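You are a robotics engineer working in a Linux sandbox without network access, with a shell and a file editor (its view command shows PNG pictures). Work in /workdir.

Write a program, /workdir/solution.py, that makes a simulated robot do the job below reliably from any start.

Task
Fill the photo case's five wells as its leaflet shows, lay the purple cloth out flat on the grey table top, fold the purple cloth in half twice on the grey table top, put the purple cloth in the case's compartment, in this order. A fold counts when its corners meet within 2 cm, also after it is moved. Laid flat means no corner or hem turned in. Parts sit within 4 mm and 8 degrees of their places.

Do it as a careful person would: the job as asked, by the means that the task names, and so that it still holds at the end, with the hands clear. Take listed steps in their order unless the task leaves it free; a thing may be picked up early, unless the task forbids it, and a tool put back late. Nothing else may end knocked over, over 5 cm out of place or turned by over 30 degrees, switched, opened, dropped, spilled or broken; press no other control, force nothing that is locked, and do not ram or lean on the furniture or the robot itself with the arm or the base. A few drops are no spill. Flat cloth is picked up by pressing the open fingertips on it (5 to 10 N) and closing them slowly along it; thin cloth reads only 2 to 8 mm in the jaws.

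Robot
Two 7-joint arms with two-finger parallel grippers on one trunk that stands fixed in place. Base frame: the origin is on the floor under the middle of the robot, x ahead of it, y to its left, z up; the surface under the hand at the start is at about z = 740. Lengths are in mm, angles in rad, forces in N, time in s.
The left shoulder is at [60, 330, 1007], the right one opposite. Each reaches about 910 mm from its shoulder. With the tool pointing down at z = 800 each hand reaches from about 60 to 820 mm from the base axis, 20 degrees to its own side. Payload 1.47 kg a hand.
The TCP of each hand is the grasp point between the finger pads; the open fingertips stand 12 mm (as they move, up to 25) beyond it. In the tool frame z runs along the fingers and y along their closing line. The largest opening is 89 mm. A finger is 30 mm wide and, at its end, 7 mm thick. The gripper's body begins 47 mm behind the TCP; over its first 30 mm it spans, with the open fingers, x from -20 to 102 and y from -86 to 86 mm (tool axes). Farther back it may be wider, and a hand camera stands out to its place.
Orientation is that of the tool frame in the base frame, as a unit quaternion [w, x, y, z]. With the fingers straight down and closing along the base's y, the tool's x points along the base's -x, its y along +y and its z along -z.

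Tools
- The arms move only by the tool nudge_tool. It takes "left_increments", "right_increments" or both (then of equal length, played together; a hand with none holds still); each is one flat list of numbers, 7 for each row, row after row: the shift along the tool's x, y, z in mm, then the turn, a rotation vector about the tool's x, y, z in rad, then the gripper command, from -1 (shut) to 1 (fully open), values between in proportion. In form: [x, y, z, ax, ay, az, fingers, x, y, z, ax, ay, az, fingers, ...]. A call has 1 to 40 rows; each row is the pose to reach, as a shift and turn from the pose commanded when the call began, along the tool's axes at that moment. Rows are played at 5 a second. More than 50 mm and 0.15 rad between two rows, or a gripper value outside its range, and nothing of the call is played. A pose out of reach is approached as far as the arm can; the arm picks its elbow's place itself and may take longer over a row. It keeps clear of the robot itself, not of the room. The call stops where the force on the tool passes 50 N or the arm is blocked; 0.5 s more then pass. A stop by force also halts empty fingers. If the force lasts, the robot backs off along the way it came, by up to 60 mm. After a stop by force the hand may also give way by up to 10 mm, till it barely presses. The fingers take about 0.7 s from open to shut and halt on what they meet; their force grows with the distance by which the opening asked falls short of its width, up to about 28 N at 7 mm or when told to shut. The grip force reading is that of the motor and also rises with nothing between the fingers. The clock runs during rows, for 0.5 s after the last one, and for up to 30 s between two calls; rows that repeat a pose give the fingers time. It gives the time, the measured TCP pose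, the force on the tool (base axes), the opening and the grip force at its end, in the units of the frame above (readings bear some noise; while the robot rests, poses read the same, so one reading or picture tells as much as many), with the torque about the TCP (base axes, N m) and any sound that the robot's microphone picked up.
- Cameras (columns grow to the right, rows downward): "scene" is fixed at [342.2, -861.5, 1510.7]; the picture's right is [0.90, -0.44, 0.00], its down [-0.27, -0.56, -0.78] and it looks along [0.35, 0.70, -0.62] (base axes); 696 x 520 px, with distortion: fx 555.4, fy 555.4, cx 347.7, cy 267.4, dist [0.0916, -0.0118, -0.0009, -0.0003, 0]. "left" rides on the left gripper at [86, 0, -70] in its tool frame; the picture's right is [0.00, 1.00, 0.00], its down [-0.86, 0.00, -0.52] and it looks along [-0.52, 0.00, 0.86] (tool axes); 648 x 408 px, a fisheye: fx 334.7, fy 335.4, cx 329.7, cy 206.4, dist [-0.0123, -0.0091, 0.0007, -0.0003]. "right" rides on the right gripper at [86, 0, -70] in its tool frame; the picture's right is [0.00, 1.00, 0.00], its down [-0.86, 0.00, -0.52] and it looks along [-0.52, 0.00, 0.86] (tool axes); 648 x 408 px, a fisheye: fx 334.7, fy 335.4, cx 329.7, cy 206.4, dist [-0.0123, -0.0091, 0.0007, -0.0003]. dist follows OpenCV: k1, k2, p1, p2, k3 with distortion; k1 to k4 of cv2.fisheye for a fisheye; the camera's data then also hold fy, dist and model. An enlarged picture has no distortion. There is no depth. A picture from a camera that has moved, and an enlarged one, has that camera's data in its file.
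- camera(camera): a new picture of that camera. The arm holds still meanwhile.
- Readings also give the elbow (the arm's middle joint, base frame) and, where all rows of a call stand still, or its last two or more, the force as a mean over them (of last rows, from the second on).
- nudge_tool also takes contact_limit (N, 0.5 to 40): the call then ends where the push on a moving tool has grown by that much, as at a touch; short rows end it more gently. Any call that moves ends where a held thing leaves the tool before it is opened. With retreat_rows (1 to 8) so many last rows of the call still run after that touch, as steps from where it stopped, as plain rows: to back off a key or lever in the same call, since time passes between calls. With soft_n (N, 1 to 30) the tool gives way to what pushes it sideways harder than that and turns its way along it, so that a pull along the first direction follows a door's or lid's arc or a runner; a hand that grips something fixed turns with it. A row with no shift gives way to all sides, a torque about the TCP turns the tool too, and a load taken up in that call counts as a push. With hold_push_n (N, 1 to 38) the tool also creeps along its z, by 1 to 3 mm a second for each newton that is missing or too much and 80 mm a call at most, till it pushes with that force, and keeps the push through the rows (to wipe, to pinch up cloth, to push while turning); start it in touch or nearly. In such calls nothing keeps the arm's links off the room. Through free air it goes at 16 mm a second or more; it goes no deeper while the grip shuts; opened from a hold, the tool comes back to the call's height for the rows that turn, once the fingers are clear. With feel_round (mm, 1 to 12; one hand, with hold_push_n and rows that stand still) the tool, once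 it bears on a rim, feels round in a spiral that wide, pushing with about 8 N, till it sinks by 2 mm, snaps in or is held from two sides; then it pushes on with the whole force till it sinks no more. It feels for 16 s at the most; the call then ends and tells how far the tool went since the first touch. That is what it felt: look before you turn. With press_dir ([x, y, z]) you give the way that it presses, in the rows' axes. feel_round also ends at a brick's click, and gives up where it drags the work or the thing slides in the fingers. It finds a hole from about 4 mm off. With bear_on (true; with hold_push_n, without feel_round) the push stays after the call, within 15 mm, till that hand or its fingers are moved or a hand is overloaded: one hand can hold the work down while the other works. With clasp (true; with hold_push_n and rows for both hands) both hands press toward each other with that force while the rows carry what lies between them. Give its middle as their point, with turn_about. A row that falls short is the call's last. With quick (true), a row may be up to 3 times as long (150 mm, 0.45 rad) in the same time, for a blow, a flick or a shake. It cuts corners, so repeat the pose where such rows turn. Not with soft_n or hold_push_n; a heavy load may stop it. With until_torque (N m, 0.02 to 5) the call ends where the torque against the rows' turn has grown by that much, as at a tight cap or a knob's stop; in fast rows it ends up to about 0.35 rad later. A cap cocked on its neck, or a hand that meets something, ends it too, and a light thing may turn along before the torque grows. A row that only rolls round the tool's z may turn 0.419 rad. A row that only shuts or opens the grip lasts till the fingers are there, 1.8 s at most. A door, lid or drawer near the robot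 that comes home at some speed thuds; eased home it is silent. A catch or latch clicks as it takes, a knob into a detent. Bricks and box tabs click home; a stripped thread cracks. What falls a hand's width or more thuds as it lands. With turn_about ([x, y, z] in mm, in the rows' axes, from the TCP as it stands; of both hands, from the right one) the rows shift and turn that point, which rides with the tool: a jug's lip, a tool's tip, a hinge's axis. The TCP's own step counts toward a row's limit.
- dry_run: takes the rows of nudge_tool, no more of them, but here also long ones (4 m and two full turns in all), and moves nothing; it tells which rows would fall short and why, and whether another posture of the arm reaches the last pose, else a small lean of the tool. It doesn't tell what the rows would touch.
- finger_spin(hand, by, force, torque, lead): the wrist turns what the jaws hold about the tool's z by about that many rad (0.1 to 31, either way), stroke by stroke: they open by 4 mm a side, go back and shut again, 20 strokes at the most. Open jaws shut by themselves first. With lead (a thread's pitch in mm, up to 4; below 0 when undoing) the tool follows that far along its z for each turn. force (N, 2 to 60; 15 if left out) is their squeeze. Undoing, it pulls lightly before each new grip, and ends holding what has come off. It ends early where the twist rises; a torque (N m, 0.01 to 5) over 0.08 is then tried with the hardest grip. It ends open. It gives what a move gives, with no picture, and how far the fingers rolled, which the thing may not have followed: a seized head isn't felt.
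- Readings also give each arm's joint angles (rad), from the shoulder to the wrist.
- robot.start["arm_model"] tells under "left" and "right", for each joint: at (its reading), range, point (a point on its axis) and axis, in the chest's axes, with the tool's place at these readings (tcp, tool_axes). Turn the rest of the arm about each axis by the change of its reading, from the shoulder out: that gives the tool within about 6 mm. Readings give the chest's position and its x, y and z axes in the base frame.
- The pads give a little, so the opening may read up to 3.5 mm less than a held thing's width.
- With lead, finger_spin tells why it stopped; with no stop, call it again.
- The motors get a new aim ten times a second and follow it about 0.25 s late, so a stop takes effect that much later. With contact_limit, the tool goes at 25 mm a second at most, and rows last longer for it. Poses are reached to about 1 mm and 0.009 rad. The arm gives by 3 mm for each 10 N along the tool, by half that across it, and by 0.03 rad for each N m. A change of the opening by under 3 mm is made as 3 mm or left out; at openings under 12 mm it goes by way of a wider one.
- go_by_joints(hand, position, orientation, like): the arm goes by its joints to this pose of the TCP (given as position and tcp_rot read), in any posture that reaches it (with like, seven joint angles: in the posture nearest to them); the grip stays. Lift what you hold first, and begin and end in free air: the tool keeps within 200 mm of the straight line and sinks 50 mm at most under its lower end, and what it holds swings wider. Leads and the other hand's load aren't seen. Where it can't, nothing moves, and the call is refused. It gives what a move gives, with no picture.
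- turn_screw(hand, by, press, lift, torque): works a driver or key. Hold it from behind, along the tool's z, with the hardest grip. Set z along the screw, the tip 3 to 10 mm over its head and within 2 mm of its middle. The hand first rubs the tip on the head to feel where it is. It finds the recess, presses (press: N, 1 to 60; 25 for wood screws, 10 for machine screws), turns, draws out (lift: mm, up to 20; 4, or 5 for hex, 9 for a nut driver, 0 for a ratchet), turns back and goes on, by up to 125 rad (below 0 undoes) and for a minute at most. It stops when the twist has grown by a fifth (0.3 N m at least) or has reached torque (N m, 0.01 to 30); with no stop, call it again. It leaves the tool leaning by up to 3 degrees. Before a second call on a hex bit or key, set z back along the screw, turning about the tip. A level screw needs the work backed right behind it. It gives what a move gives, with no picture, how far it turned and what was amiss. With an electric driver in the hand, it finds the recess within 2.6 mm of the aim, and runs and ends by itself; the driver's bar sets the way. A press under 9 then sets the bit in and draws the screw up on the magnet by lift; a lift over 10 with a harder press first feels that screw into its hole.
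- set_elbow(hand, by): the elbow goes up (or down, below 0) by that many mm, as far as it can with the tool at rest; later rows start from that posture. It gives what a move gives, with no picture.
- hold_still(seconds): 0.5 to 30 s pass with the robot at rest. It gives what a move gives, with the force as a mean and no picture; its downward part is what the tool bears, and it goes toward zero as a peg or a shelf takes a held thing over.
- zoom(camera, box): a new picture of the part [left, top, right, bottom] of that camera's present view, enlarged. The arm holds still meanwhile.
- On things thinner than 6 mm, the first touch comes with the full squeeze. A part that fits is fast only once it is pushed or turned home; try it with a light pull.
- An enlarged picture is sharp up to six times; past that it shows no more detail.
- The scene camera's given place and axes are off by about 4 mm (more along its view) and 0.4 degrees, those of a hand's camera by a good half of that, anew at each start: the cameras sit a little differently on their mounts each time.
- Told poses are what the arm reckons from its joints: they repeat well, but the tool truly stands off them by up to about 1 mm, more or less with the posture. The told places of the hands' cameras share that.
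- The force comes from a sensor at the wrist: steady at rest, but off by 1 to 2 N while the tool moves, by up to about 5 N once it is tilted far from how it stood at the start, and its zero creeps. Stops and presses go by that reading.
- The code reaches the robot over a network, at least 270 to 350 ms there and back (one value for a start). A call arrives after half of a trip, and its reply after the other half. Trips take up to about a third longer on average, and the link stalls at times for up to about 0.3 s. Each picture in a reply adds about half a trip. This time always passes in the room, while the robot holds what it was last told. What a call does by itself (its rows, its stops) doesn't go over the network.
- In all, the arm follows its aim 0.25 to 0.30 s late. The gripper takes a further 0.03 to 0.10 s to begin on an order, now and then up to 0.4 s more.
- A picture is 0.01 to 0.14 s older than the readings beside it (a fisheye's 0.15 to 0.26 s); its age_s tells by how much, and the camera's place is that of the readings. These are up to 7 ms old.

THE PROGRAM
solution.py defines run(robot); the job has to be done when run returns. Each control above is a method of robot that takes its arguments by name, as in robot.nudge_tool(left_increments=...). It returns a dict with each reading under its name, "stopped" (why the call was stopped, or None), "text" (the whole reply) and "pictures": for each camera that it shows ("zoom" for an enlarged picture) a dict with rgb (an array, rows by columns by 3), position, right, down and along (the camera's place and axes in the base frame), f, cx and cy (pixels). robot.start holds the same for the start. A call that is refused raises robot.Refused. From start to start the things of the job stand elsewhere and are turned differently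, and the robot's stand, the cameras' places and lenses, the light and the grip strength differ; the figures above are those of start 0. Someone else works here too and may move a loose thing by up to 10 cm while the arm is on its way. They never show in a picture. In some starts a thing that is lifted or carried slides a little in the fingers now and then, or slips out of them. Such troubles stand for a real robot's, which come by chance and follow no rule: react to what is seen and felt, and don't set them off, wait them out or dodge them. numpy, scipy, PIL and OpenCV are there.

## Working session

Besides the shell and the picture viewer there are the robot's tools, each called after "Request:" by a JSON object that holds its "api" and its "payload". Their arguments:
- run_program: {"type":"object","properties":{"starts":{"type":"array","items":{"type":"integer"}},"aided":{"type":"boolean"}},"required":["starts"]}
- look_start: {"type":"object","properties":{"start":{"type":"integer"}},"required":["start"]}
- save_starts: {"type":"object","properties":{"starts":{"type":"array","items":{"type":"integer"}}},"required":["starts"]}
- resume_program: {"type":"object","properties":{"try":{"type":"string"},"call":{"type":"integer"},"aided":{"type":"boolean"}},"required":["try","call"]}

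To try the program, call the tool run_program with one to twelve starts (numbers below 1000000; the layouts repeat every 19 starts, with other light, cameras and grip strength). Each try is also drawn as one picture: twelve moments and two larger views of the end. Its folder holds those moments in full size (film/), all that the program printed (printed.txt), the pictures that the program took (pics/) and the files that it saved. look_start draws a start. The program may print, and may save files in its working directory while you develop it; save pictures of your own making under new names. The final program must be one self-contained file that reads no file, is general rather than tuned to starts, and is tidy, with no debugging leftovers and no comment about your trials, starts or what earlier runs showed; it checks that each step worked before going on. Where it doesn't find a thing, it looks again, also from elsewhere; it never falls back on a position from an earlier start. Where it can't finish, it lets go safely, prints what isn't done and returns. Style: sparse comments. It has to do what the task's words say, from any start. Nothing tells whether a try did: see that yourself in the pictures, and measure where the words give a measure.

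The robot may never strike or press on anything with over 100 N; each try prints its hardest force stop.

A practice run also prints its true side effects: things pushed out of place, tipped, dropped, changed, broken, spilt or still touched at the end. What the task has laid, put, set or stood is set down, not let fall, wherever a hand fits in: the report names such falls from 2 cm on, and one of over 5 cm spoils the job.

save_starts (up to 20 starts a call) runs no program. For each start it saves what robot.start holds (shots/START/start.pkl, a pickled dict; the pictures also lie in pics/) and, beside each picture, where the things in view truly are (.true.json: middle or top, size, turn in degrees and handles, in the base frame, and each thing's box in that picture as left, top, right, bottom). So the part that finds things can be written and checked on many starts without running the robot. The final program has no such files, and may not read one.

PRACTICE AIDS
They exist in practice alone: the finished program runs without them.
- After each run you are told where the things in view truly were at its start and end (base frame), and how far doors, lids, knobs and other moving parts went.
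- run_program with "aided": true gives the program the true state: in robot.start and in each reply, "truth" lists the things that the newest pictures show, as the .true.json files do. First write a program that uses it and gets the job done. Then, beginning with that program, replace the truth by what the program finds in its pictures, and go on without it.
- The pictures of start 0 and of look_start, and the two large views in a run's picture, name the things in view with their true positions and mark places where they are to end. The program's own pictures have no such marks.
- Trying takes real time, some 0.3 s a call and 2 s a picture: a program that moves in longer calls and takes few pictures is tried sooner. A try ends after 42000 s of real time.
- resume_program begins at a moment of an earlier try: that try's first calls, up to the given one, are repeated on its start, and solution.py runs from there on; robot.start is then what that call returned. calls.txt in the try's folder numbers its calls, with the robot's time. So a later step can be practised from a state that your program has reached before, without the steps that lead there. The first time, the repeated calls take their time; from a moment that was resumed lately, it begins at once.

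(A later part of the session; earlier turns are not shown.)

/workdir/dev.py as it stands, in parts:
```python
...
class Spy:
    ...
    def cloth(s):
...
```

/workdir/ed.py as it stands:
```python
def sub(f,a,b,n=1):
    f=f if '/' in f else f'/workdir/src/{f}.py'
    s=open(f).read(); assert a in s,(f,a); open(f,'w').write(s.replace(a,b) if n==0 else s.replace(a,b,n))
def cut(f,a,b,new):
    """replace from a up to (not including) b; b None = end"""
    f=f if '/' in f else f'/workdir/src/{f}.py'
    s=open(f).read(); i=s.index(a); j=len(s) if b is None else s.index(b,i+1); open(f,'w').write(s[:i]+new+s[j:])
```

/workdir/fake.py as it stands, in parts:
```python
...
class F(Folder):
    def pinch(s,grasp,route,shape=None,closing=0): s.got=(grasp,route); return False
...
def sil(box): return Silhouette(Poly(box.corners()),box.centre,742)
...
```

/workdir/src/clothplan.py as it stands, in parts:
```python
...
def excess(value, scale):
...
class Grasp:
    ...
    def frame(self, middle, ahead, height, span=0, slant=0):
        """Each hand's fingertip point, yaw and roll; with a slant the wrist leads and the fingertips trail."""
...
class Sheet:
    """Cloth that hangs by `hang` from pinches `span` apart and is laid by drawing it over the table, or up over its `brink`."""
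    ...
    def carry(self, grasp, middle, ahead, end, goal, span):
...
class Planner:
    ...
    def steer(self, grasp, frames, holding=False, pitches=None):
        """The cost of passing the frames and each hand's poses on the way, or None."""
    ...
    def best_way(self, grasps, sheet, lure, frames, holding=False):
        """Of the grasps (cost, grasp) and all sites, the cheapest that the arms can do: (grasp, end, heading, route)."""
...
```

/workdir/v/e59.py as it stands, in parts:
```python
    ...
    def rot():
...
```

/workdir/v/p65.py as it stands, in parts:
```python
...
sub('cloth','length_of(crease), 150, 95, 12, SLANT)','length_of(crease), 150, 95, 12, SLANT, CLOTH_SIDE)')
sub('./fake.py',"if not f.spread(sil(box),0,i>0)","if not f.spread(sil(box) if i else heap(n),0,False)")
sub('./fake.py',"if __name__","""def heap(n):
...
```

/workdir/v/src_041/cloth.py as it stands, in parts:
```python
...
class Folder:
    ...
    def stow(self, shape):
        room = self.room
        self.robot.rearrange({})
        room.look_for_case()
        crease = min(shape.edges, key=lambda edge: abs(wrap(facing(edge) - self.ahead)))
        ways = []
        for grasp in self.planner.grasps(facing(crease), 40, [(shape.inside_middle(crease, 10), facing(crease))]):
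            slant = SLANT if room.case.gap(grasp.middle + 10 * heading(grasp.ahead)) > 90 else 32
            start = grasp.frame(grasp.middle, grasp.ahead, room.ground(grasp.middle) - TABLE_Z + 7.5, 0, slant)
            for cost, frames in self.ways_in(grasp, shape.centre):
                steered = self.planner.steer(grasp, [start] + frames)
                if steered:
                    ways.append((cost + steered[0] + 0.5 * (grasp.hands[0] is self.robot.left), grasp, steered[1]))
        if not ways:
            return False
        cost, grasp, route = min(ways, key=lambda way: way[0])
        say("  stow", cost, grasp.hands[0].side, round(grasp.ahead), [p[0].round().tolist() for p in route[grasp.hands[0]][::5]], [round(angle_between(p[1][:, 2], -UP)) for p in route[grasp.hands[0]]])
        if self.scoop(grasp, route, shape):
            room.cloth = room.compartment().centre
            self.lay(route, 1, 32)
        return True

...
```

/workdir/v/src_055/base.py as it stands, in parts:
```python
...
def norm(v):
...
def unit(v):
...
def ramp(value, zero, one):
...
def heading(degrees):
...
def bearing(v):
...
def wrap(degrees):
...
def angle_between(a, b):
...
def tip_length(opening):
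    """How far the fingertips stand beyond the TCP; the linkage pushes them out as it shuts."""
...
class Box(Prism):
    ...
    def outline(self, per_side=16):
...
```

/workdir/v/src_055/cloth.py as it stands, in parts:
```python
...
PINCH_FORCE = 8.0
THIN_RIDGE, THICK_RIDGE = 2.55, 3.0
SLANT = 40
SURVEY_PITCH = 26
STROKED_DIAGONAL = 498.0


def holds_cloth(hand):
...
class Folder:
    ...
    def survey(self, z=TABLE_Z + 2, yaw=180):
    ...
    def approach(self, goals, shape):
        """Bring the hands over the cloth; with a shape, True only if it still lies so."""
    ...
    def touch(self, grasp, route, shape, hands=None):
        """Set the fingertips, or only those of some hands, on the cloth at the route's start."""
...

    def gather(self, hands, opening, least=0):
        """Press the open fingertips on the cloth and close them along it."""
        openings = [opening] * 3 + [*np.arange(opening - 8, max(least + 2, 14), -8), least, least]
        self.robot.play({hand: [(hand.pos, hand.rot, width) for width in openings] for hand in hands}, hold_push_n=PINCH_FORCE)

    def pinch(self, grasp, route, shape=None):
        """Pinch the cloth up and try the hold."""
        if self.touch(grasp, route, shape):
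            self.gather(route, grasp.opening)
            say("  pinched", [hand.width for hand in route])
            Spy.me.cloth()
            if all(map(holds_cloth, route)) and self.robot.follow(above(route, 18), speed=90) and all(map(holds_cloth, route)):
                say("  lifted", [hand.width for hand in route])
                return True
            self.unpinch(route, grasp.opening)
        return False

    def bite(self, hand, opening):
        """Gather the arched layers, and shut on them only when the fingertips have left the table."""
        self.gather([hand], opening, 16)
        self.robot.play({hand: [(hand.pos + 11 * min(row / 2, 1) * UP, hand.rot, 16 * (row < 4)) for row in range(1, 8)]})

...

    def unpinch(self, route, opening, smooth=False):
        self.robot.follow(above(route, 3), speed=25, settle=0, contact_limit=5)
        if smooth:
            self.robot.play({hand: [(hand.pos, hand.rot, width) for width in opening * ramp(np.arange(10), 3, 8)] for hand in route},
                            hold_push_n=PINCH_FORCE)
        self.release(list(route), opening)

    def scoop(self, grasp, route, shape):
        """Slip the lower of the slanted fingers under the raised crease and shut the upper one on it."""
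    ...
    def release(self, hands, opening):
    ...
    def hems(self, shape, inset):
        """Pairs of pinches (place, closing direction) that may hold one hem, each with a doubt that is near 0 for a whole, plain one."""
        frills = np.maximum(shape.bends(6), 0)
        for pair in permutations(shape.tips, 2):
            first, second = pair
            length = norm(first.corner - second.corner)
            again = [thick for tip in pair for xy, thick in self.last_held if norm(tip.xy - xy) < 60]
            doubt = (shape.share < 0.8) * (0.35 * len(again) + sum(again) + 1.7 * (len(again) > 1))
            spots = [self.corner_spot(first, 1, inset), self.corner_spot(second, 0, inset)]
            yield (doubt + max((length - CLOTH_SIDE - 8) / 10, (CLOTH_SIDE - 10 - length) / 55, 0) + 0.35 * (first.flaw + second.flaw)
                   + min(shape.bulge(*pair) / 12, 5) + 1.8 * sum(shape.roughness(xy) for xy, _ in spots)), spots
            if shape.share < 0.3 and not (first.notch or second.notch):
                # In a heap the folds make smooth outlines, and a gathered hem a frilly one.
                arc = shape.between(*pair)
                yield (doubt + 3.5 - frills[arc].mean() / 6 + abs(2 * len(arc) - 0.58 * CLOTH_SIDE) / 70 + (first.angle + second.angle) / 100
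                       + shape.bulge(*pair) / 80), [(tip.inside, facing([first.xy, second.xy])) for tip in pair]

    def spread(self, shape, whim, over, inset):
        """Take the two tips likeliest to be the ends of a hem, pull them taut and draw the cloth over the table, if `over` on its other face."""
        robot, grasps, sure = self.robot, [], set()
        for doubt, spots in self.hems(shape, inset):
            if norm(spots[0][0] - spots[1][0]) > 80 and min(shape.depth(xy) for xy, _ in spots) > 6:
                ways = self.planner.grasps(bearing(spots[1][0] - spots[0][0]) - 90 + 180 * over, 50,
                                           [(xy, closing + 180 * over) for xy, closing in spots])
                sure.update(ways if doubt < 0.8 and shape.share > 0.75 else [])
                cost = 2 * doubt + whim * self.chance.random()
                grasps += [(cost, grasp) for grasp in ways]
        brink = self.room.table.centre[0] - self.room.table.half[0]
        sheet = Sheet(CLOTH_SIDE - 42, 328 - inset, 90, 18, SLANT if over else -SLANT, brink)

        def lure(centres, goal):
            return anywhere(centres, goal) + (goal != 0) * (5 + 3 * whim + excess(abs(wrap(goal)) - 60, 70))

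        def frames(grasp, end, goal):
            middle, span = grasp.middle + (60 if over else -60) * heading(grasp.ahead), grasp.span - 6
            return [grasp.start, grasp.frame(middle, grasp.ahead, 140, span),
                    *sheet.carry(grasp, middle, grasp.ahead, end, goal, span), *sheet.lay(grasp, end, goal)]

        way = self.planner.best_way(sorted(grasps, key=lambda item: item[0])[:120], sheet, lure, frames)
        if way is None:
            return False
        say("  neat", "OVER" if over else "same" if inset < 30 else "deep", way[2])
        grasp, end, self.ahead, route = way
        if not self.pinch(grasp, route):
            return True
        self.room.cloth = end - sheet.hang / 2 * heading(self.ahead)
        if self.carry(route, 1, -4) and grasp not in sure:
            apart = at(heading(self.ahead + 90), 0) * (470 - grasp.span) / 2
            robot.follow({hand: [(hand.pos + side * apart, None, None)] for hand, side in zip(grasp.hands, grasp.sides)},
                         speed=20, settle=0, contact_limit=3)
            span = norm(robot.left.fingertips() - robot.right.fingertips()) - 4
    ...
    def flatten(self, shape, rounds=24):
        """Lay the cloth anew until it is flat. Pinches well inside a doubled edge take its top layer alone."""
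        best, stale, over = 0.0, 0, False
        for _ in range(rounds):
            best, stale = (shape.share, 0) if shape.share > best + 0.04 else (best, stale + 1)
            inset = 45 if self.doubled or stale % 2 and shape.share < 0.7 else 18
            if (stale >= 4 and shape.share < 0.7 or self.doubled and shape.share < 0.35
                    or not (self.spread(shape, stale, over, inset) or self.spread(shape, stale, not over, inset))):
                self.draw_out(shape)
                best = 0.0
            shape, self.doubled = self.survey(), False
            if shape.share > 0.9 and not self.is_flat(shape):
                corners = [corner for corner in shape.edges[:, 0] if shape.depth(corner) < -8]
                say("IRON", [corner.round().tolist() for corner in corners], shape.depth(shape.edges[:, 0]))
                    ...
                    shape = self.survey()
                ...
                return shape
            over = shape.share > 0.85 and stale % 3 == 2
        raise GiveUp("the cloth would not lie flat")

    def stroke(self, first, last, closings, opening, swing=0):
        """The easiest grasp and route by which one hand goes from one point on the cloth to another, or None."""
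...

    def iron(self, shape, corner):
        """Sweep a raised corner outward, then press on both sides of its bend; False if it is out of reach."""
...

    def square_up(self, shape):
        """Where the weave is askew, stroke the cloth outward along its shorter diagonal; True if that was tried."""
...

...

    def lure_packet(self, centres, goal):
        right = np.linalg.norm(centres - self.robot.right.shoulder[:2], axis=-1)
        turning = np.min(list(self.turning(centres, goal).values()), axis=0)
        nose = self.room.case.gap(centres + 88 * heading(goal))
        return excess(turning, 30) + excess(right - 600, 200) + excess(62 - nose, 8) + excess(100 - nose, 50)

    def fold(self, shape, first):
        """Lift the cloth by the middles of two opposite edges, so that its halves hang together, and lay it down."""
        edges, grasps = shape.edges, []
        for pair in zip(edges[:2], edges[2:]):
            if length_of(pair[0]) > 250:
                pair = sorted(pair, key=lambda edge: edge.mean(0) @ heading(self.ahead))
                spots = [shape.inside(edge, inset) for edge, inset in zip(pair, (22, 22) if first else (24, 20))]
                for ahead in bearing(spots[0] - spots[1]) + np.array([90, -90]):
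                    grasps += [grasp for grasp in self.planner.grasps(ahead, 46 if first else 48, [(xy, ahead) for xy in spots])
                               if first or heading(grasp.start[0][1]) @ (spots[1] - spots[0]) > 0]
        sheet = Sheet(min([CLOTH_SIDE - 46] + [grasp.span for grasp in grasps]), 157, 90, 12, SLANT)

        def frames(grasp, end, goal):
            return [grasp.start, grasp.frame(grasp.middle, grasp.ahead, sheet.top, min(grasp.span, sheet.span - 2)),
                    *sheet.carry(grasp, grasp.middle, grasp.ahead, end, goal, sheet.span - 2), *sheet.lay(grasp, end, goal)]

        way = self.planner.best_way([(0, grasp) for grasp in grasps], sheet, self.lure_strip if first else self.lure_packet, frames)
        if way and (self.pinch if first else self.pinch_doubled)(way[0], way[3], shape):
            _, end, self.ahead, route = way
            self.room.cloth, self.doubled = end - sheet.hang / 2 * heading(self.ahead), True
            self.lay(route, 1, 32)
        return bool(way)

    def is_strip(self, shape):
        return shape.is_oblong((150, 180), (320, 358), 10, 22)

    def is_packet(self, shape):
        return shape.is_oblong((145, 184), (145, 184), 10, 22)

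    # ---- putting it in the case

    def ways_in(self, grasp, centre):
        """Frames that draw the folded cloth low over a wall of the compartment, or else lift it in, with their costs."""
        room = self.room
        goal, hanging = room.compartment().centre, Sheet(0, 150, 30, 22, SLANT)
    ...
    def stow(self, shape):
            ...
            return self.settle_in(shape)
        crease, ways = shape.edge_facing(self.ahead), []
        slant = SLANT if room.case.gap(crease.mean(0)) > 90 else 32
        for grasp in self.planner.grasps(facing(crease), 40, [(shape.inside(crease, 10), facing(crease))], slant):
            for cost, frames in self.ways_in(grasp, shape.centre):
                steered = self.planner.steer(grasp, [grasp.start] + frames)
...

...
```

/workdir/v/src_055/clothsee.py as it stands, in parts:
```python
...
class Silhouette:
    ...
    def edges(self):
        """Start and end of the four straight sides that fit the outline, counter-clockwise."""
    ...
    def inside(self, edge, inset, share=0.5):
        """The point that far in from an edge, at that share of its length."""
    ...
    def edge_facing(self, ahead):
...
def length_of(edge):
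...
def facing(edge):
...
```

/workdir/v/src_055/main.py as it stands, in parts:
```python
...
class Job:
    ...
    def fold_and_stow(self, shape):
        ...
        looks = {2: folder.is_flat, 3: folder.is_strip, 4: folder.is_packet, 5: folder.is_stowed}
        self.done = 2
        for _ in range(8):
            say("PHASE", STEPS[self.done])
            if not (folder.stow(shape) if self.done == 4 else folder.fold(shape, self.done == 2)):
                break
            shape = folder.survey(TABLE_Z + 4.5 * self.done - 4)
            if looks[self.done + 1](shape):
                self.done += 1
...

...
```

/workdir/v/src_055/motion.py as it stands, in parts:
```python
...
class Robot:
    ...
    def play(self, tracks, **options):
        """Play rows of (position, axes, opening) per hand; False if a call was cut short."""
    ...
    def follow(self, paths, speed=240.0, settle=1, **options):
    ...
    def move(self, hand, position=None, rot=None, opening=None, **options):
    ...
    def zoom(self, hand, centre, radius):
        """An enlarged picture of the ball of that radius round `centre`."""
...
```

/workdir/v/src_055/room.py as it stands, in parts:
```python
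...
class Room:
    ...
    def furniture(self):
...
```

```bash
cd /workdir && cat surveys.py show.py fake.py && python3 surveys.py '055_start13[78]' 300 0 12
```

```text
"""surveys.py RUNGLOB size [first last]: one row per start"""
exec(open('dev.py').read())
rows=[]; S=int(sys.argv[2]); sl=slice(*map(int,sys.argv[3:5])) if len(sys.argv)>4 else slice(int(sys.argv[3]),None) if len(sys.argv)>3 else slice(None)
for d in sorted(sum((glob.glob(f'runs/{g}') for g in sys.argv[1].split(',')),[]),key=lambda d:(d[5:8],int(d.split('start')[-1]))):
    ims=[]; L=open(d+'/log.txt').read().split('\n')
    for a,l in zip(L,L[1:]):
        if not l.startswith('survey'): continue
        v=load(f"{d}/pk/{int(a[1:a.index(']')]):03d}.pkl")
        c=v.on_plane(v.size/2,742)[:2]; r=max(norm(v.on_plane(v.size*[0,.5],742)[:2]-c),150)
        g=np.linspace(r,-r,2*S); P=at(np.dstack(np.meshgrid(c[0]+g,c[1]+g,indexing='ij')),742)
        im=cv2.remap(v.rgb[:,:,::-1].copy(),np.float32(v.project(P)),None,cv2.INTER_LINEAR); im=np.uint8(255*(im/255)**0.8)
        if 'purple cloth' in v.truth:
            for q in v.truth['purple cloth']['own_corners']: cv2.circle(im,(int(S-(q[1]-c[1])/r*S),int(S-(q[0]-c[0])/r*S)),4,(0,255,0),-1)
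        im=cv2.resize(im,(S,S),interpolation=cv2.INTER_AREA); cv2.putText(im,f"{d.split('start')[-1]}:{v.n}",(2,12),0,.45,(0,0,255),1); ims.append(im)
    rows.append(ims[sl])
n=max(map(len,rows)); rows=[r+[np.zeros((S,S,3),np.uint8)]*(n-len(r)) for r in rows]
cv2.imwrite('v/a.png',np.hstack([np.vstack(r) for r in rows]) if len(rows)>n else np.vstack([np.hstack(r) for r in rows]))
"""show.py cols width RUN_start:n ..."""
import sys,pickle,cv2,numpy as np
from sheet import sheet
ims=[]
for a in sys.argv[3:]:
    r,n=a.split(':'); r,s=r.split('_'); q=pickle.load(open(f'runs/{int(r):03d}_start{s}/pk/{int(n):03d}.pkl','rb'))
    im=cv2.imdecode(q['rgb'],1)[:,:,::-1].copy(); cv2.putText(im,a,(5,24),0,.8,(0,0,255),2); ims.append(im)
sheet(ims,'v/a.png',int(sys.argv[1]),int(sys.argv[2]))
"""offline planner test with a fake robot and synthetic cloth"""
exec(open("/workdir/lay.py").read().split("if _"+"_name")[0])
import time
class Poly:
    """a view that shows a purple polygon"""
    def __init__(s,pts): s.p=np.array(pts,float)
    def tone(s,P):
        inside=Prism(s.p,0).gap(P)<0
        return np.where(inside[...,None],[0.3,-0.5,-0.5],[0,0,0])
def setup(n):
    T=truth(n)
    class Api: start=pickle.load(open(f'/workdir/shots/{n}/start.pkl','rb'))
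    b=Robot(Api); room=Room(b)
    room.table=Box(T['grey table top']['top'],0,797,920); c=T['orange photo case']
    room.case=Box(c['centre'],bearing(np.subtract(T["case's compartment"]['top'],c['centre'])),336,216,766)
    for k,t in T.items():
        if 'leaflet' in k: room.leaflet=Box(t['centre'],t['yaw'],*t['size'][:2],1010)
    for k,y in zip(KINDS,(-70,-35,0,35,70)): room.parts[k]=Part(k,at(room.case.point([-90,y]),752+k.height/2),UP)
    return b,room
class F(Folder):
    def pinch(s,grasp,route,shape=None,closing=0): s.got=(grasp,route); return False
    scoop=touch=pinch_doubled=pinch
def spy(f):
    old=f.planner.best_way
    def bw(*a,**k): f.way=old(*a,**k); return f.way
    f.planner.best_way=bw
def sil(box): return Silhouette(Poly(box.corners()),box.centre,742)
def heap(n):
    s=[s for s in pickle.load(open('v/set.pkl','rb')) if s['k']==0 and int(s['d'].split('start')[1])%19==n][-1]
    v=load(f"{s['d']}/pk/{s['n']:03d}.pkl"); first=[load(g) for g in sorted(glob.glob(s['d']+'/pk/*.pkl'))[:2]]; v.cast=colour_cast([g for g in first if g.side==v.side][0])
    print('  true',s['C'][[1,0],:2].round().tolist()); return Silhouette(v,s['c'],742)
if __name__=='__main__':
  for n in map(int,sys.argv[1:]):
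    b,room=setup(n); f=F(b,room); spy(f); print('== layout',n,'comp',room.compartment().centre.round(),round(room.case.yaw),'brink',round(room.table.centre[0]-398),'left',round(room.table.centre[1]+460)); t=time.time()
    box=Box(truth(n)['purple cloth']['centre'],20,190,170)
    for i in range(3):
        f.hems=(lambda sh,ins,a=f.way[2]+180*(i==1): [(d+5*(abs(wrap(bearing(sp[1][0]-sp[0][0])-90-a))>45),sp) for d,sp in Folder.hems(f,sh,ins)]) if i else f.hems
        if not f.spread(sil(box) if i else heap(n),0,False,18): print('NO SPREAD'); break
        box=Box(f.way[1]-150*heading(f.way[2]),f.way[2],340,340)
    for sg in (1,-1):
        if not f.square_up(Silhouette(Poly(box.corners()+sg*8*np.outer([1,1,-1,-1],box.axes[0])),box.centre,742)): print('NO SQUARE')
    if not f.fold(sil(box),True): print('NO FOLD1'); continue
    box=Box(f.way[1]-70*heading(f.way[2]),f.way[2],168,340)
    f.ahead=f.way[2]
    if not f.fold(sil(box),False): print('NO FOLD2'); continue
    box=Box(f.way[1]-70*heading(f.way[2]),f.way[2],165,168); f.ahead=f.way[2]
    b.rearrange=lambda g:0; room.look_for_case=lambda:0
    if not f.stow(sil(box)): print('NO STOW')
    print('  %.1fs'%(time.time()-t))
```

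View /workdir/v/a.png

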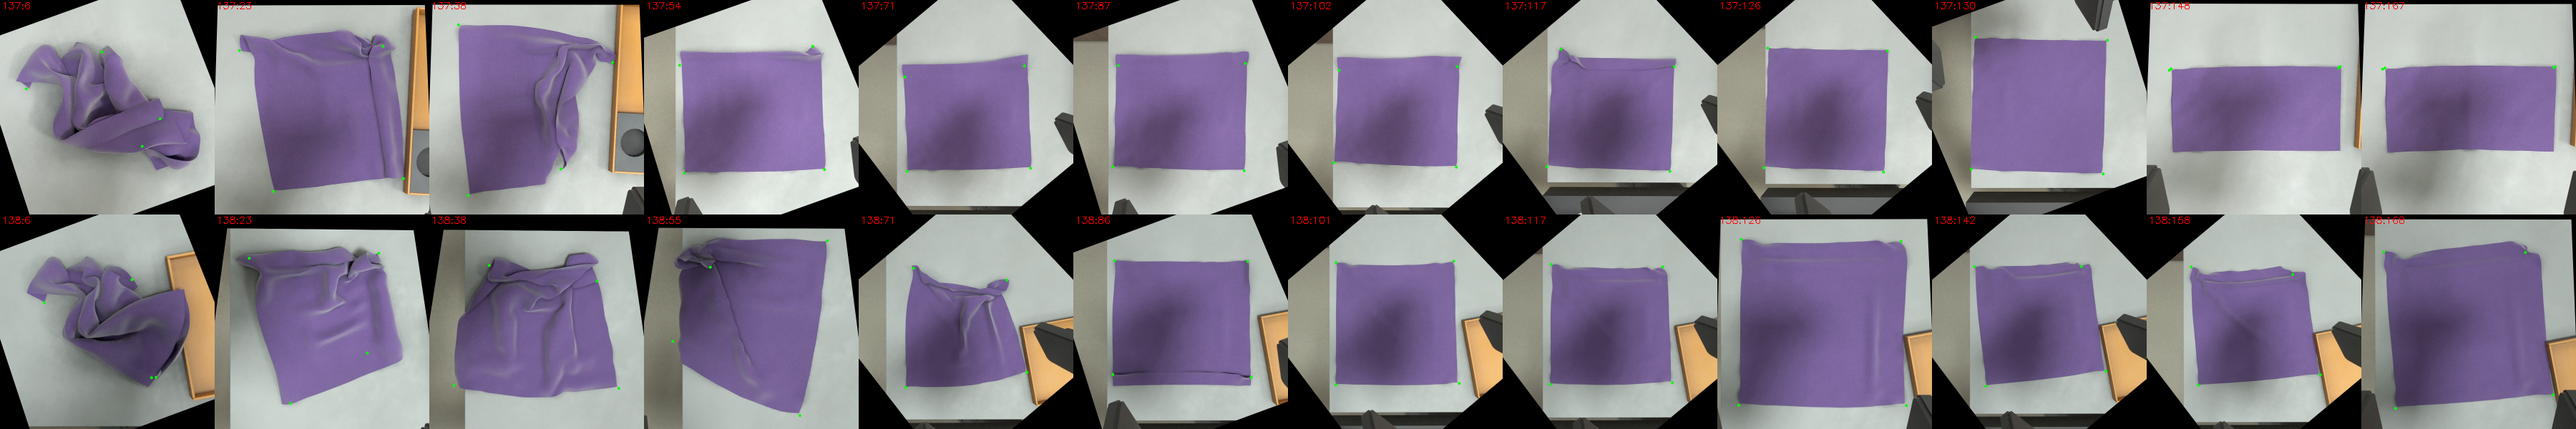

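```bash
cd /workdir && for d in runs/06[0-2]*; do echo == $d; grep -h -E "^(VARIANT|  hem|A |  way)" $d/log.txt | cut -c1-260; done; cat lay.py | head -30; cat build.py; grep -n "def make_room" -A32 src/parts.py
```

```text
== runs/060_start132
VARIANT dict(lift=[(70,0),(45,30)],W=64,h=26,td=40,tug=70,run=70,th=60)
  way 5.2 [('l', [537.0, 121.0], -165), ('r', [414.0, 87.0], -165)] -75 -> [530.0, 45.0] 285 [[20, 17, 17, 17, 17, 16, 15], [-10, -9, -9, -9, -9, -9, -8]]
A 3.9
  hem [[-121.0, 147.0], [-120.0, 149.0], [-115.0, -149.0], [-112.0, -149.0]] quad [[53.0, -119.0], [49.0, 125.0], [-120.0, 149.0], [-115.0, -149.0]] 823.0
  hem [[-121.0, 135.0], [-120.0, 137.0], [-114.0, -138.0], [-112.0, -138.0]] quad [[56.0, -133.0], [51.0, 139.0], [-120.0, 137.0], [-114.0, -138.0]] 804.0
  hem [[-121.0, 135.0], [-120.0, 137.0], [-115.0, -137.0], [-112.0, -136.0]] quad [[56.0, -133.0], [51.0, 139.0], [-120.0, 137.0], [-115.0, -137.0]] 804.0
== runs/061_start132
VARIANT dict(lift=[(70,0),(45,30)],W=64,h=26,td=40,tug=100,run=70,th=60,hang=146,te=12)
  way 6.0 [('l', [536.0, 121.0], -165), ('r', [414.0, 87.0], 15)] -75 -> [530.0, 45.0] 285 [[10, 9, 9, 9, 9, 9, 9], [20, 20, 20, 20, 17, 21, 21]]
A 6.9
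  hem [[-124.0, 150.0], [-123.0, 151.0], [-120.0, -150.0], [-117.0, -149.0]] quad [[48.0, -121.0], [46.0, 126.0], [-123.0, 151.0], [-120.0, -150.0]] 823.0
  hem [[-123.0, 137.0], [-122.0, 139.0], [-120.0, -139.0], [-117.0, -137.0]] quad [[50.0, -135.0], [48.0, 138.0], [-122.0, 139.0], [-120.0, -139.0]] 804.0
  hem [[-123.0, 137.0], [-122.0, 139.0], [-120.0, -139.0], [-117.0, -137.0]] quad [[50.0, -135.0], [48.0, 138.0], [-122.0, 139.0], [-120.0, -139.0]] 804.0
== runs/062_start132
VARIANT dict(lift=[(70,0),(42,22)],W=64,h=4,low=18,td=40,tug=100,run=70,th=60,hang=128,te=12,end=8)
  way 5.6 [('l', [536.0, 121.0], -165), ('r', [414.0, 87.0], -165)] -75 -> [545.0, 25.0] 285 [[20, 17, 17, 17, 17, 15, 21], [-10, -9, -9, -9, -9, -9, -8]]
A 3.9
  hem [[-120.0, 147.0], [-119.0, 150.0], [-114.0, -151.0], [-112.0, -150.0]] quad [[53.0, -120.0], [50.0, 125.0], [-119.0, 150.0], [-114.0, -151.0]] 824.0
  hem [[-120.0, 142.0], [-119.0, 145.0], [-115.0, -145.0], [-112.0, -144.0]] quad [[54.0, -130.0], [51.0, 134.0], [-119.0, 145.0], [-115.0, -145.0]] 801.0
  hem [[-136.0, 115.0], [-132.0, 116.0], [-126.0, -124.0], [-127.0, -119.0]] quad [[43.0, -126.0], [35.0, 131.0], [-136.0, 115.0], [-126.0, -124.0]] 801.0
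exec(open('dev.py').read())
def truth(n):
    T={}
    for c in ['scene','left','right']:
        for t in json.load(open(f'/workdir/shots/{n%19}/pics/000_{c}.true.json'))['things']: T[t['name']]=t
    return T
if __name__=='__main__':
    ims=[]
    for n in range(19):
        T=truth(n); im=np.full((300,340,3),255,np.uint8)
        P=lambda p:np.int32(np.stack([(560-np.array(p)[...,1])/3.8,(1100-np.array(p)[...,0])/3.8],-1))
        if n==0: print({k:{a:b for a,b in v.items() if a in('size','yaw','centre','top')} for k,v in T.items()})
        tb=Box(T['grey table top']['top'],0,797,920); c=T['orange photo case']; cs=Box(c['centre'],c['yaw']+90,336,216)
        cv2.polylines(im,[P(tb.corners())],True,(0,0,0)); cv2.polylines(im,[P(cs.corners())],True,(0,128,255),2)
        for k,t in T.items():
            if 'compartment' in k: cv2.circle(im,tuple(P(t.get('centre') or t['top'])),10,(0,128,255),-1)
            elif k in [q.name for q in KINDS]: cv2.circle(im,tuple(P(t['centre'])),4,(255,0,0),-1)
            elif 'leaflet' in k: cv2.polylines(im,[P(Box(t['centre'],t['yaw'],*t['size'][:2]).corners())],True,(0,160,0))
            elif 'cloth' in k:
                for p in t['own_corners']: cv2.circle(im,tuple(P(p)),3,(200,0,160),-1)
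        for s in (330,-330):
            cv2.circle(im,tuple(P([60,s])),5,(0,0,255),-1); cv2.circle(im,tuple(P([60,s])),int(706/3.8),(150,150,255),1); cv2.circle(im,tuple(P([60,s])),int(230/3.8),(150,150,255),1)
        cv2.putText(im,str(n),(3,15),0,.5,(0,0,255),1); ims.append(im)
    ims.append(ims[0]*0)
    cv2.imwrite('v/a.png',np.vstack([np.hstack(ims[i:i+5]) for i in range(0,20,5)]))
"""build.py [dev]: dev = thin loader of a frozen copy with logging; else the final file"""
import sys,re,time
src=''.join(open(f'/workdir/src/{f}.py').read() for f in open('/workdir/src/ORDER').read().split())
if sys.argv[1:]:
    spy=open('/workdir/dev.py').read(); spy=spy[spy.index('class Spy'):]
    out=src+'\nimport sys,time,pickle,os,json\n'+spy
    for f in sys.argv[2:]: out+=open(f).read()
else:
    lines=[l for l in src.split('\n') if not re.match(r'\s*(say\(|Spy\.me)',l) and not l.endswith('# dev')]
    out='\n'.join(lines)
compile(out,'solution.py','exec'); open('/workdir/solution.py','w').write(out); print(len(out.split('\n')),'lines')
242:    def make_room(self):
243-        """Slide the case aside a little if the cloth would not fit between it and the table's left edge."""
244-        robot, hand, room, case = self.robot, self.hand, self.room, self.room.case
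245-
246-        def spare(box):
247-            return room.table.corners()[:, 1].max() - box.corners()[:, 1].max() - CLOTH_SIDE
248-
249-        places = [Box(case.centre - [0, shift], case.yaw + swing, *CASE_SIZE) for shift in (10, 25, 40) for swing in range(-20, 21, 5)]
250-        places = [box for box in places if all(thing.gap(box.outline()).min() > 10 for thing in room.furniture()[1:])]
251-        pose = self.best_pose([(0, at(case.point([along, 106 * side]), CASE_FLOOR + 5 + tip_length(0)), tool_axes(case.yaw + flip))
252-                               for along, side, flip in product((-20, 10), (1, -1), (0, 180))], 36, None)
253-        if spare(case) > 18 or not places or pose is None or pose[3] < 2:
254-            return
255-        goal, (_, position, rot, _) = max(places, key=spare), pose
256-        say("  make room", spare(case), spare(goal), goal.centre, goal.yaw)
257-        robot.travel(hand, position + 30 * UP, rot, 36)
258-        if robot.move(hand, position, speed=25, contact_limit=5):
259-            robot.grip([hand], 0, rows=4, settle=2)
260-            robot.move(hand, at(goal.point(case.local(position)), position[2]), turn(UP, goal.yaw - case.yaw) @ rot, speed=20, contact_limit=20)
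261-            robot.grip([hand], 36, rows=2)
262-        robot.move(hand, hand.pos + 70 * UP, speed=150)
263-        room.look_for_case()
```

```bash
cd /workdir && grep -h -B3 -A1 "pinched \[3[0-9]" runs/054_start111/log.txt runs/055_start13[36]/log.txt | cut -c1-420; echo; grep -h "!!" runs/055*/log.txt | sed 's/.*!! //' | cut -c1-110 | sed 's/[0-9.-]\+/N/g' | sort | uniq -c | sort -rn | head -20
```

```text
[9] {left: 20, right: 20} real=7.6/71 t=27.8 L[451.6,294.1,834.7] F[-0.1,0.1,-0.1] w50.4 q[0.1,-0.1,-0.1,2.6,0.3,0.6,1.8] R[467.3,193.5,832.7] F[0.2,0.0,0.4] w49.6 q[0.7,0.8,0.3,1.2,-0.3,1.1,2.2]
[10] {right: 15, left: 15, contact_limit: 5} real=24.3/95 t=31.9 L[453.2,294.8,765.0] F[-0.3,0.1,0.6] w50.4 q[0.1,0.2,-0.1,2.6,0.5,0.4,1.6] R[466.2,194.1,766.7] F[-0.1,0.2,1.7] w49.9 q[0.7,0.9,0.3,1.3,-0.3,1.0,2.2] !! ["stopped in row 15 (left hand): the force on the tool changed by as much as was asked; the commanded pose now lies on the row's line, as far along as the tool got"]
[11] {right: 9, left: 9, hold_push_n: 8.0} real=23.3/119 t=34.1 L[453.5,295.0,767.1] F[-0.9,0.1,0.7] w32.4 q[0.1,0.1,-0.1,2.6,0.5,0.4,1.6] R[466.3,195.0,768.2] F[-0.2,-0.3,1.7] w30.4 q[0.7,0.9,0.3,1.3,-0.3,1.0,2.2] !! ['stopped in row 5 (left hand): the held thing left the tool; the commanded pose is now the measured one']
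  pinched [30.4, 32.4]
   true [[426, 306, 741], [465, 165, 741], [285, 90, 741], [384, 124, 766]] 0.22 791.0 d [146, 195, 108, 188, 258, 94]
--
[9] {left: 21, right: 21} real=4.5/78 t=30.3 L[474.8,249.2,835.1] F[-0.1,-0.2,0.2] w49.2 q[-0.0,0.0,0.2,2.5,0.3,0.6,1.8] R[494.8,134.3,829.7] F[0.1,0.1,0.0] w49.2 q[0.6,0.7,0.3,1.4,-0.2,1.0,2.2]
[10] {right: 15, left: 15, contact_limit: 5} real=12.7/91 t=34.7 L[473.8,249.0,765.0] F[0.0,0.1,0.8] w49.2 q[-0.0,0.2,0.2,2.5,0.3,0.4,1.7] R[494.2,136.9,766.8] F[0.3,-0.1,1.9] w49.2 q[0.6,0.8,0.2,1.4,-0.2,0.9,2.3] !! ["stopped in row 15 (right hand): the force on the tool changed by as much as was asked; the commanded pose now lies on the row's line, as far along as the tool got"]
[11] {right: 9, left: 9, hold_push_n: 8.0} real=8.9/100 t=36.9 L[474.5,248.8,766.6] F[-0.3,-0.2,0.2] w33.9 q[-0.0,0.2,0.2,2.5,0.3,0.4,1.7] R[493.4,138.4,768.4] F[-0.1,-0.4,2.5] w33.6 q[0.6,0.8,0.2,1.4,-0.2,0.9,2.2] !! ['stopped in row 5 (left hand): the held thing left the tool; the commanded pose is now the measured one']
  pinched [33.6, 33.9]
   true [[459, 255, 741], [491, 136, 741], [346, 105, 741], [337, 109, 741]] 0.26 796.0 d [123, 148, 10, 190, 188, 156]
--
[18] {left: 19, right: 19} real=3.6/94 t=55.4 L[396.6,250.3,833.6] F[0.1,0.1,0.0] w48.6 q[0.2,-0.2,0.0,2.7,0.0,0.7,2.2] R[421.9,148.7,832.3] F[0.2,0.1,0.3] w48.6 q[0.3,0.6,0.7,1.7,-0.3,0.8,2.2]
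[19] {right: 15, left: 15, contact_limit: 5} real=11.3/106 t=59.5 L[395.0,250.1,762.9] F[0.0,0.3,0.7] w48.6 q[0.2,0.0,0.1,2.7,-0.0,0.4,2.2] R[419.2,150.0,766.1] F[0.0,0.2,1.5] w49.3 q[0.4,0.8,0.6,1.8,-0.4,0.7,2.2] !! ["stopped in row 15 (left hand): the force on the tool changed by as much as was asked; the commanded pose now lies on the row's line, as far along as the tool got"]
[20] {right: 9, left: 9, hold_push_n: 8.0} real=10.4/116 t=61.7 L[395.0,249.2,764.5] F[0.0,-0.1,0.5] w32.5 q[0.2,0.0,0.1,2.7,-0.0,0.4,2.2] R[418.7,152.5,767.2] F[-0.2,-0.4,1.9] w33.2 q[0.4,0.8,0.6,1.7,-0.4,0.7,2.2] !! ['stopped in row 5 (left hand): the held thing left the tool; the commanded pose is now the measured one']
  pinched [33.2, 32.5]
   true [[369, 262, 741], [433, 159, 741], [293, 79, 755], [393, 107, 785]] 0.21 795.0 d [121, 162, 108, 163, 199, 79]

    202 ["stopped in row N (left hand): the force on the tool changed by as much as was asked; the commanded pose now
    132 ["stopped in row N (right hand): the force on the tool changed by as much as was asked; the commanded pose no
     99 ["stopped in row N (left hand): the force on the tool changed by as much as was asked; the commanded pose now 
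     56 ["stopped in row N (right hand): the force on the tool changed by as much as was asked; the commanded pose now
      7 ['stopped in row N (left hand): the held thing left the tool; the commanded pose is now the measured one']
      6 ["stopped in row N (left hand): the force on the tool changed by as much as was asked (hand on the other arm)
      5 ['stopped in row N (right hand): the held thing left the tool; the commanded pose is now the measured one']
      5 ['left hand out of reach, approached as far as the arm can: row N']
      1 ['right hand out of reach, approached as far as the arm can: row N (row N: the arm is stretched; short by N
      1 ['left hand out of reach, approached as far as the arm can: row N (row N: the arm would meet the other arm; 
      1 ['left hand out of reach, approached as far as the arm can: row N (row N: the arm is stretched; short by N m
```

```bash
cd /workdir && cp -r src v/src_062 && cat > v/p72.py <<'E'
from ed import *
sub('cloth','THIN_RIDGE, THICK_RIDGE = 2.55, 3.0','THICK_RIDGE = 3.0')
sub('cloth','STROKED_DIAGONAL = 498.0\n','STROKED_DIAGONAL = 498.0\nLOOP_PULL, TIDY_PULL = 30.0, 65.0\n')
cut('cloth','    def gather(self','    def pinch(self','''    def gather(self, hands, opening):
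        """Press the open fingertips on the cloth and close them along it."""
        for _ in range(3):
            openings = [opening] * 3 + [*np.arange(opening - 8, 14, -8), 0, 0]
            if self.robot.play({hand: [(hand.pos, hand.rot, width) for width in openings] for hand in hands}, hold_push_n=PINCH_FORCE):
                return
            opening = min(hand.width for hand in hands)

''')
cut('cloth','    def bite(self','    def unpinch(self','''    def clamp(self, hand, tip, opening):
        """Shut the fingers without pressing, their tips staying at that height."""
        self.robot.play({hand: [(tip - tip_length(max(width, 16)) * hand.rot[:, 2], hand.rot, width)
                                for width in [*np.arange(opening - 12, 18, -12), 16, 0, 0]]})

    def pinch_doubled(self, grasp, route, shape):
        """Raise the crease and draw it outward: both layers then stand in a loop at the open edge, where the other hand takes them."""
        robot, (edge, crease), (tip, _, _) = self.robot, grasp.hands, grasp.start[0]
        if not self.touch(grasp, route, shape, [crease]):
            return False
        self.gather([crease], grasp.opening)
        pull = LOOP_PULL * unit(at(grasp.start[1][0] - tip, 0))
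        tip = route[edge][0][0] + tip_length(grasp.opening) * edge.rot[:, 2] + pull + 26 * UP
        low = tip - tip_length(64) * edge.rot[:, 2]
        say("  crease", crease.width)
        if holds_cloth(crease):
            robot.follow({crease: [(crease.pos + 70 * UP, None, None), (crease.pos + 45 * UP + pull, None, None)],
                          edge: [(low + 24 * UP - back * pull, None, 64) for back in (2, 1)]}, speed=60)
            say("  LOOP", robot.zoom(edge, tip, 75) and Spy.me.n)
            robot.follow({edge: [(low + 29 * UP, None, None), (low, None, None)]}, speed=60, settle=0)
            self.clamp(edge, tip, 64)
            say("  pinched", [hand.width for hand in route], robot.zoom(edge, tip, 75) and Spy.me.n)
            if all(map(holds_cloth, route)):
                return True
            self.release([edge], 64)
        self.unpinch({crease: route[crease]}, grasp.opening, True)
        return False

''')
sub('cloth','''            doubt = (shape.share < 0.8) * (0.35 * len(again) + sum(again) + 1.7 * (len(again) > 1))
''','''            doubt = 0.3 * len(again) + 0.8 * sum(again) + 1.5 * (len(again) > 1)
            shortness = (CLOTH_SIDE - 10 - length) / (55 - 30 * ramp(shape.share, 0.7, 0.85))
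''')
sub('cloth','(CLOTH_SIDE - 10 - length) / 55, 0) + 0.35','shortness, 0) + 0.35')
sub('cloth','cost = 2 * doubt + whim','cost = 3 * doubt + whim')
sub('cloth','(goal != 0) * (5 + 3 * whim + excess(abs(wrap(goal)) - 60, 70))','1.5 * (goal != 0)')
sub('cloth','sure.update(ways if doubt < 0.8 and','sure.update(ways if doubt < 1.0 and')
sub('cloth','''        say("  neat", "OVER" if over else "same" if inset < 30 else "deep", way[2])
''','''        say("  neat", "OVER" if over else "same" if inset < 30 else "deep", way[2], [c for c, g in grasps if g is way[0]], min(c for c, g in grasps))
''')
sub('cloth','self.doubled or stale % 2 and shape.share < 0.7','self.doubled or stale == 2 and shape.share < 0.7')
sub('cloth','over = shape.share > 0.85 and stale % 3 == 2','over = shape.share > 0.85 and stale % 6 == 5')
cut('cloth','    def iron(self','    def square_up(self','''    def iron(self, shape, corner, pad=5, opening=26, arch=7):
        """Sweep a corner out flat and arch it a little between the fingertips, which takes a curl out; False if it is out of reach."""
        robot, outward = self.robot, unit(corner - shape.centre)
        way = self.stroke(corner - 75 * outward, corner - (pad + opening / 2) * outward, [bearing(outward)], opening)
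        say("  iron", bool(way), pad, opening, arch, way and [round(angle_between(p[1][:, 2], -UP)) for p in way[1][way[0].hands[0]]])
        if way:
            (hand, (first, last)), = way[1].items()
            if self.approach({hand: (first[0] + HOVER * UP, first[1], opening)}, None):
                robot.follow({hand: [(first[0] + 20 * UP, None, None), (first[0] + 3.5 * UP, None, None), (last[0] + 3.5 * UP, last[1], None)]},
                             speed=60)
                robot.play({hand: [(hand.pos, hand.rot, opening - arch * (row > 4)) for row in range(9)]}, hold_push_n=PINCH_FORCE)
                say("  arched", hand.side, hand.width, robot.zoom(hand, at(corner, TABLE_Z), 45) and Spy.me.n)
                Spy.me.cloth()
                robot.move(hand, hand.pos + HOVER * UP, speed=120, settle=0)
                say("  ironed", robot.zoom(hand, at(corner, TABLE_Z), 45) and Spy.me.n)
                Spy.me.cloth()
        return bool(way)

''')
cut('cloth','    def lure_packet(self','    def is_strip(self','''    def lure_packet(self, centres, goal):
        tidied = centres + TIDY_PULL * heading(goal)
        right = np.linalg.norm(tidied - self.robot.right.shoulder[:2], axis=-1)
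        turning = np.min(list(self.turning(tidied, goal).values()), axis=0)
        first, last = (self.room.case.gap(middles + 88 * heading(goal)) for middles in (centres, tidied))
        return (excess(turning, 30) + excess(right - 600, 200) + excess(62 - first, 8) + np.minimum(excess(62 - last, 12), 5)
                + excess(self.room.table.gap(tidied + 88 * heading(goal)) + 50, 30))

    def by_the_middles(self, shape, insets, opening):
        """Grasps on the middles of two opposite long edges, the one that trailed last coming first."""
        for pair in zip(shape.edges[:2], shape.edges[2:]):
            if length_of(pair[0]) > 250:
                pair = sorted(pair, key=lambda edge: edge.mean(0) @ heading(self.ahead))
                spots = [shape.inside(edge, inset) for edge, inset in zip(pair, insets)]
                for ahead in bearing(spots[0] - spots[1]) + np.array([90, -90]):
                    yield from self.planner.grasps(ahead, opening, [(xy, ahead) for xy in spots])

    def halve(self, shape, grasps, sheet, lure, pinch, pull=0):
        """Lift the cloth by two middles, so that its halves hang together, and lay it down; False if the arms cannot."""
        def frames(grasp, end, goal):
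            middle, span = grasp.middle + pull * unit(grasp.start[1][0][:2] - grasp.middle), sheet.span - 2
            return [grasp.start, grasp.frame(middle, grasp.ahead, sheet.top, min(grasp.span, span)),
                    *sheet.carry(grasp, middle, grasp.ahead, end, goal, span), *sheet.lay(grasp, end, goal)]

        way = self.planner.best_way([(0, grasp) for grasp in grasps], sheet, lure, frames)
        if way and pinch(way[0], way[3], shape):
            _, end, self.ahead, route = way
            self.room.cloth, self.doubled = end - sheet.hang / 2 * heading(self.ahead), True
            self.lay(route, 1, 32)
        return bool(way)

    def fold(self, shape):
        grasps = list(self.by_the_middles(shape, (22, 22), 46))
        span = min([CLOTH_SIDE - 46] + [grasp.span for grasp in grasps])
        return self.halve(shape, grasps, Sheet(span, 157, 90, 12, SLANT), self.lure_strip, self.pinch)

    def fold_again(self, shape):
        """The hand at the open edge has its camera on the outside."""
        grasps = [grasp for grasp in self.by_the_middles(shape, (24, 20), 48)
                  if heading(grasp.start[0][1]) @ (grasp.middle - grasp.start[0][0][:2]) > 0]
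        for grasp in grasps:
            grasp.staggers, grasp.pitch_play = [(HOVER, 0), (HOVER, 45), (35, 45), (0, 45)], 6
        sheet = Sheet(min([150] + [grasp.span for grasp in grasps]), 146, 70, 12, SLANT, tug=100)
        return self.halve(shape, grasps, sheet, self.lure_packet, self.pinch_doubled, LOOP_PULL)

    def by_the_nose(self, shape):
        crease = shape.edge_facing(self.ahead)
        slant = SLANT if self.room.case.gap(crease.mean(0)) > 90 else 32
        return self.planner.grasps(facing(crease), 40, [(shape.inside(crease, 10), facing(crease))], slant)

    def tidy(self, shape, height=60, far=TIDY_PULL):
        """Draw the folded cloth a little way by its crease, which pulls hidden pleats out; False if there is no room."""
        room, ways = self.room, []
        for grasp, swing, pull in product(self.by_the_nose(shape), (0, 15, -15, 30, -30), (far, TIDY_PULL, 45)):
            ahead = grasp.ahead + swing
            places = [grasp.middle + run * heading(ahead + swing / 2) for run in (20, pull - 24, pull)]
            lying = Box(places[-1] - 72 * heading(ahead), ahead, 170, 170).outline(4)
            if room.case.gap(places[-1]) > 64 and room.table.gap(lying).max() < -10 and all(thing.gap(lying).min() > 10 for thing in room.furniture()):
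                frames = [grasp.frame(xy, grasp.ahead + share * swing, z, 0, SLANT) for xy, share, z in zip(places, (0.3, 0.8, 1), (height, height, 12))]
                if steered := self.planner.steer(grasp, [grasp.start] + frames):
                    ways.append((steered[0] + abs(swing) / 15 - pull / 15, grasp, steered[1], lying.mean(0), ahead))
        if ways:
            _, grasp, route, centre, ahead = min(ways, key=lambda way: way[0])
            say("  tidy", height, norm(centre - shape.centre), round(ahead - grasp.ahead))
            if self.scoop(grasp, route, shape):
                room.cloth, self.ahead = centre, ahead
                self.lay(route, 1, 32)
        return bool(ways)

''')
cut('cloth','''        crease, ways = shape.edge_facing(self.ahead), []''','''            for cost, frames in self.ways_in''','''        ways = []
        for grasp in self.by_the_nose(shape):
''')
sub('main','''        self.done = 2
        for _ in range(8):
            say("PHASE", STEPS[self.done])
            if not (folder.stow(shape) if self.done == 4 else folder.fold(shape, self.done == 2)):
                break
            shape = folder.survey(TABLE_Z + 4.5 * self.done - 4)
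''','''        steps = {2: folder.fold, 3: folder.fold_again, 4: folder.stow}
        self.done = 2
        for _ in range(8):
            say("PHASE", STEPS[self.done])
            if not steps[self.done](shape):
                break
            height = TABLE_Z + 4.5 * self.done - 4
            shape = folder.survey(height)
            if self.done == 3 and shape.share < 0.32 and folder.tidy(shape):
                shape = folder.survey(height)
''')
sub('fake.py'.join(['./','']),"f.fold(sil(box),True)","f.fold(sil(box))")
sub('./fake.py',"f.fold(sil(box),False)","f.fold_again(sil(box))")
sub('./fake.py',"    b.rearrange=lambda g:0;","    if not f.tidy(sil(box)): print('NO TIDY')\n    else: box=Box(box.centre+65*heading(f.ahead),f.ahead,165,168)\n    b.rearrange=lambda g:0;")
E
PYTHONPATH=. python3 v/p72.py && (timeout 560 python3 fake.py 0 1 2 3 4 5 6 7 8 > v/f1.txt 2>&1 & timeout 560 python3 fake.py 9 10 11 12 13 14 15 16 17 18 > v/f2.txt 2>&1; wait); grep -h -E "^==|NO |Error|tidy|stow|s$" v/f1.txt v/f2.txt | cut -c1-75 | paste -sd' ' | sed 's/== /\n/g' | tr -s ' '
```

```text
layout 0 comp [ 617. -127.] 6 brink 301 left 450 tidy 60 65.7 0 stow 0.3 right -60 [[571.0, 40.0, 769.0], [632.0, -78.0, 826.0], [626.0, 51.8s 
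layout 1 comp [ 627. -297.] -8 brink 301 left 300 tidy 60 66.0 0 stow 0.3 right -75 [[581.0, -119.0, 769.0], [661.0, -241.0, 827.0], [615. 42.0s 
layout 2 comp [ 535. -250.] 9 brink 251 left 350 tidy 60 66.0 0 stow 0.0 right -75 [[491.0, -84.0, 769.0], [536.0, -206.0, 825.0], [549.0 42.8s 
layout 3 comp [503. -14.] 64 brink 201 left 450 NO SPREAD NO SQUARE NO SQUARE tidy 60 65.7 0 NO STOW 126.4s 
layout 4 comp [ 576. -157.] -3 brink 201 left 450 tidy 60 66.0 0 stow 0.2 right -75 [[536.0, 11.0, 769.0], [600.0, -108.0, 826.0], [571.0, 44.0s 
layout 5 comp [372. -53.] 100 brink 201 left 450 tidy 60 63.5 -15 stow 4.7 left -150 [[265.0, 129.0, 769.0], [348.0, -25.0, 827.0], [379.0, 52.7s 
layout 6 comp [ 568. -209.] -14 brink 251 left 400 tidy 60 66.0 0 stow 0.5 right -75 [[521.0, -24.0, 769.0], [612.0, -148.0, 828.0], [547.0 50.3s 
layout 7 comp [485. -70.] 44 brink 201 left 450 NO FOLD2 
layout 8 comp [ 507. -162.] 179 brink 301 left 450 tidy 60 66.0 0 stow 0.2 right -75 [[476.0, 6.0, 769.0], [526.0, -116.0, 825.0], [505.0, 44.4s 
layout 9 comp [ 479. -286.] 16 brink 201 left 300 tidy 60 66.0 0 stow 0.2 right -90 [[410.0, -131.0, 769.0], [466.0, -250.0, 825.0], [502. 46.1s 
layout 10 comp [588. -97.] 93 brink 251 left 400 tidy 60 46.0 0 stow 6.2 left -45 [[539.0, 74.0, 771.0], [602.0, -35.0, 834.0], [583.0, - 42.4s 
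layout 11 comp [ 544. -153.] 22 brink 251 left 400 tidy 60 66.0 0 stow 0.1 right -75 [[506.0, 11.0, 769.0], [518.0, -118.0, 825.0], [577.0, 44.7s 
layout 12 comp [ 633. -222.] 3 brink 251 left 400 tidy 60 66.0 0 stow 0.2 right -75 [[567.0, -21.0, 767.0], [643.0, -154.0, 828.0], [638.0 42.2s 
layout 13 comp [ 493. -184.] -4 brink 201 left 450 tidy 60 65.7 0 stow 0.6 right -60 [[466.0, -10.0, 769.0], [524.0, -133.0, 826.0], [487.0 44.7s 
layout 14 comp [ 472. -239.] -1 brink 201 left 400 tidy 60 66.0 0 stow 0.1 right -75 [[476.0, -69.0, 769.0], [482.0, -198.0, 825.0], [470.0 49.6s 
layout 15 comp [ 410. -112.] 163 brink 201 left 450 tidy 60 63.5 15 stow 1.7 right -60 [[511.0, 35.0, 769.0], [435.0, -86.0, 826.0], [385.0, 51.4s 
layout 16 comp [561. -71.] 84 brink 251 left 450 tidy 60 45.1 15 stow 4.9 left -45 [[554.0, 99.0, 771.0], [593.0, -21.0, 832.0], [546.0, - 44.0s 
layout 17 comp [612. -88.] 12 brink 250 left 500 tidy 60 45.7 0 stow 3.1 right -30 [[625.0, 82.0, 772.0], [609.0, -56.0, 829.0], [626.0, 43.5s 
layout 18 comp [ 615. -196.] 9 brink 351 left 400 tidy 60 65.7 0 stow 0.2 right -60 [[571.0, -30.0, 769.0], [625.0, -150.0, 825.0], [629.0 47.4s
```

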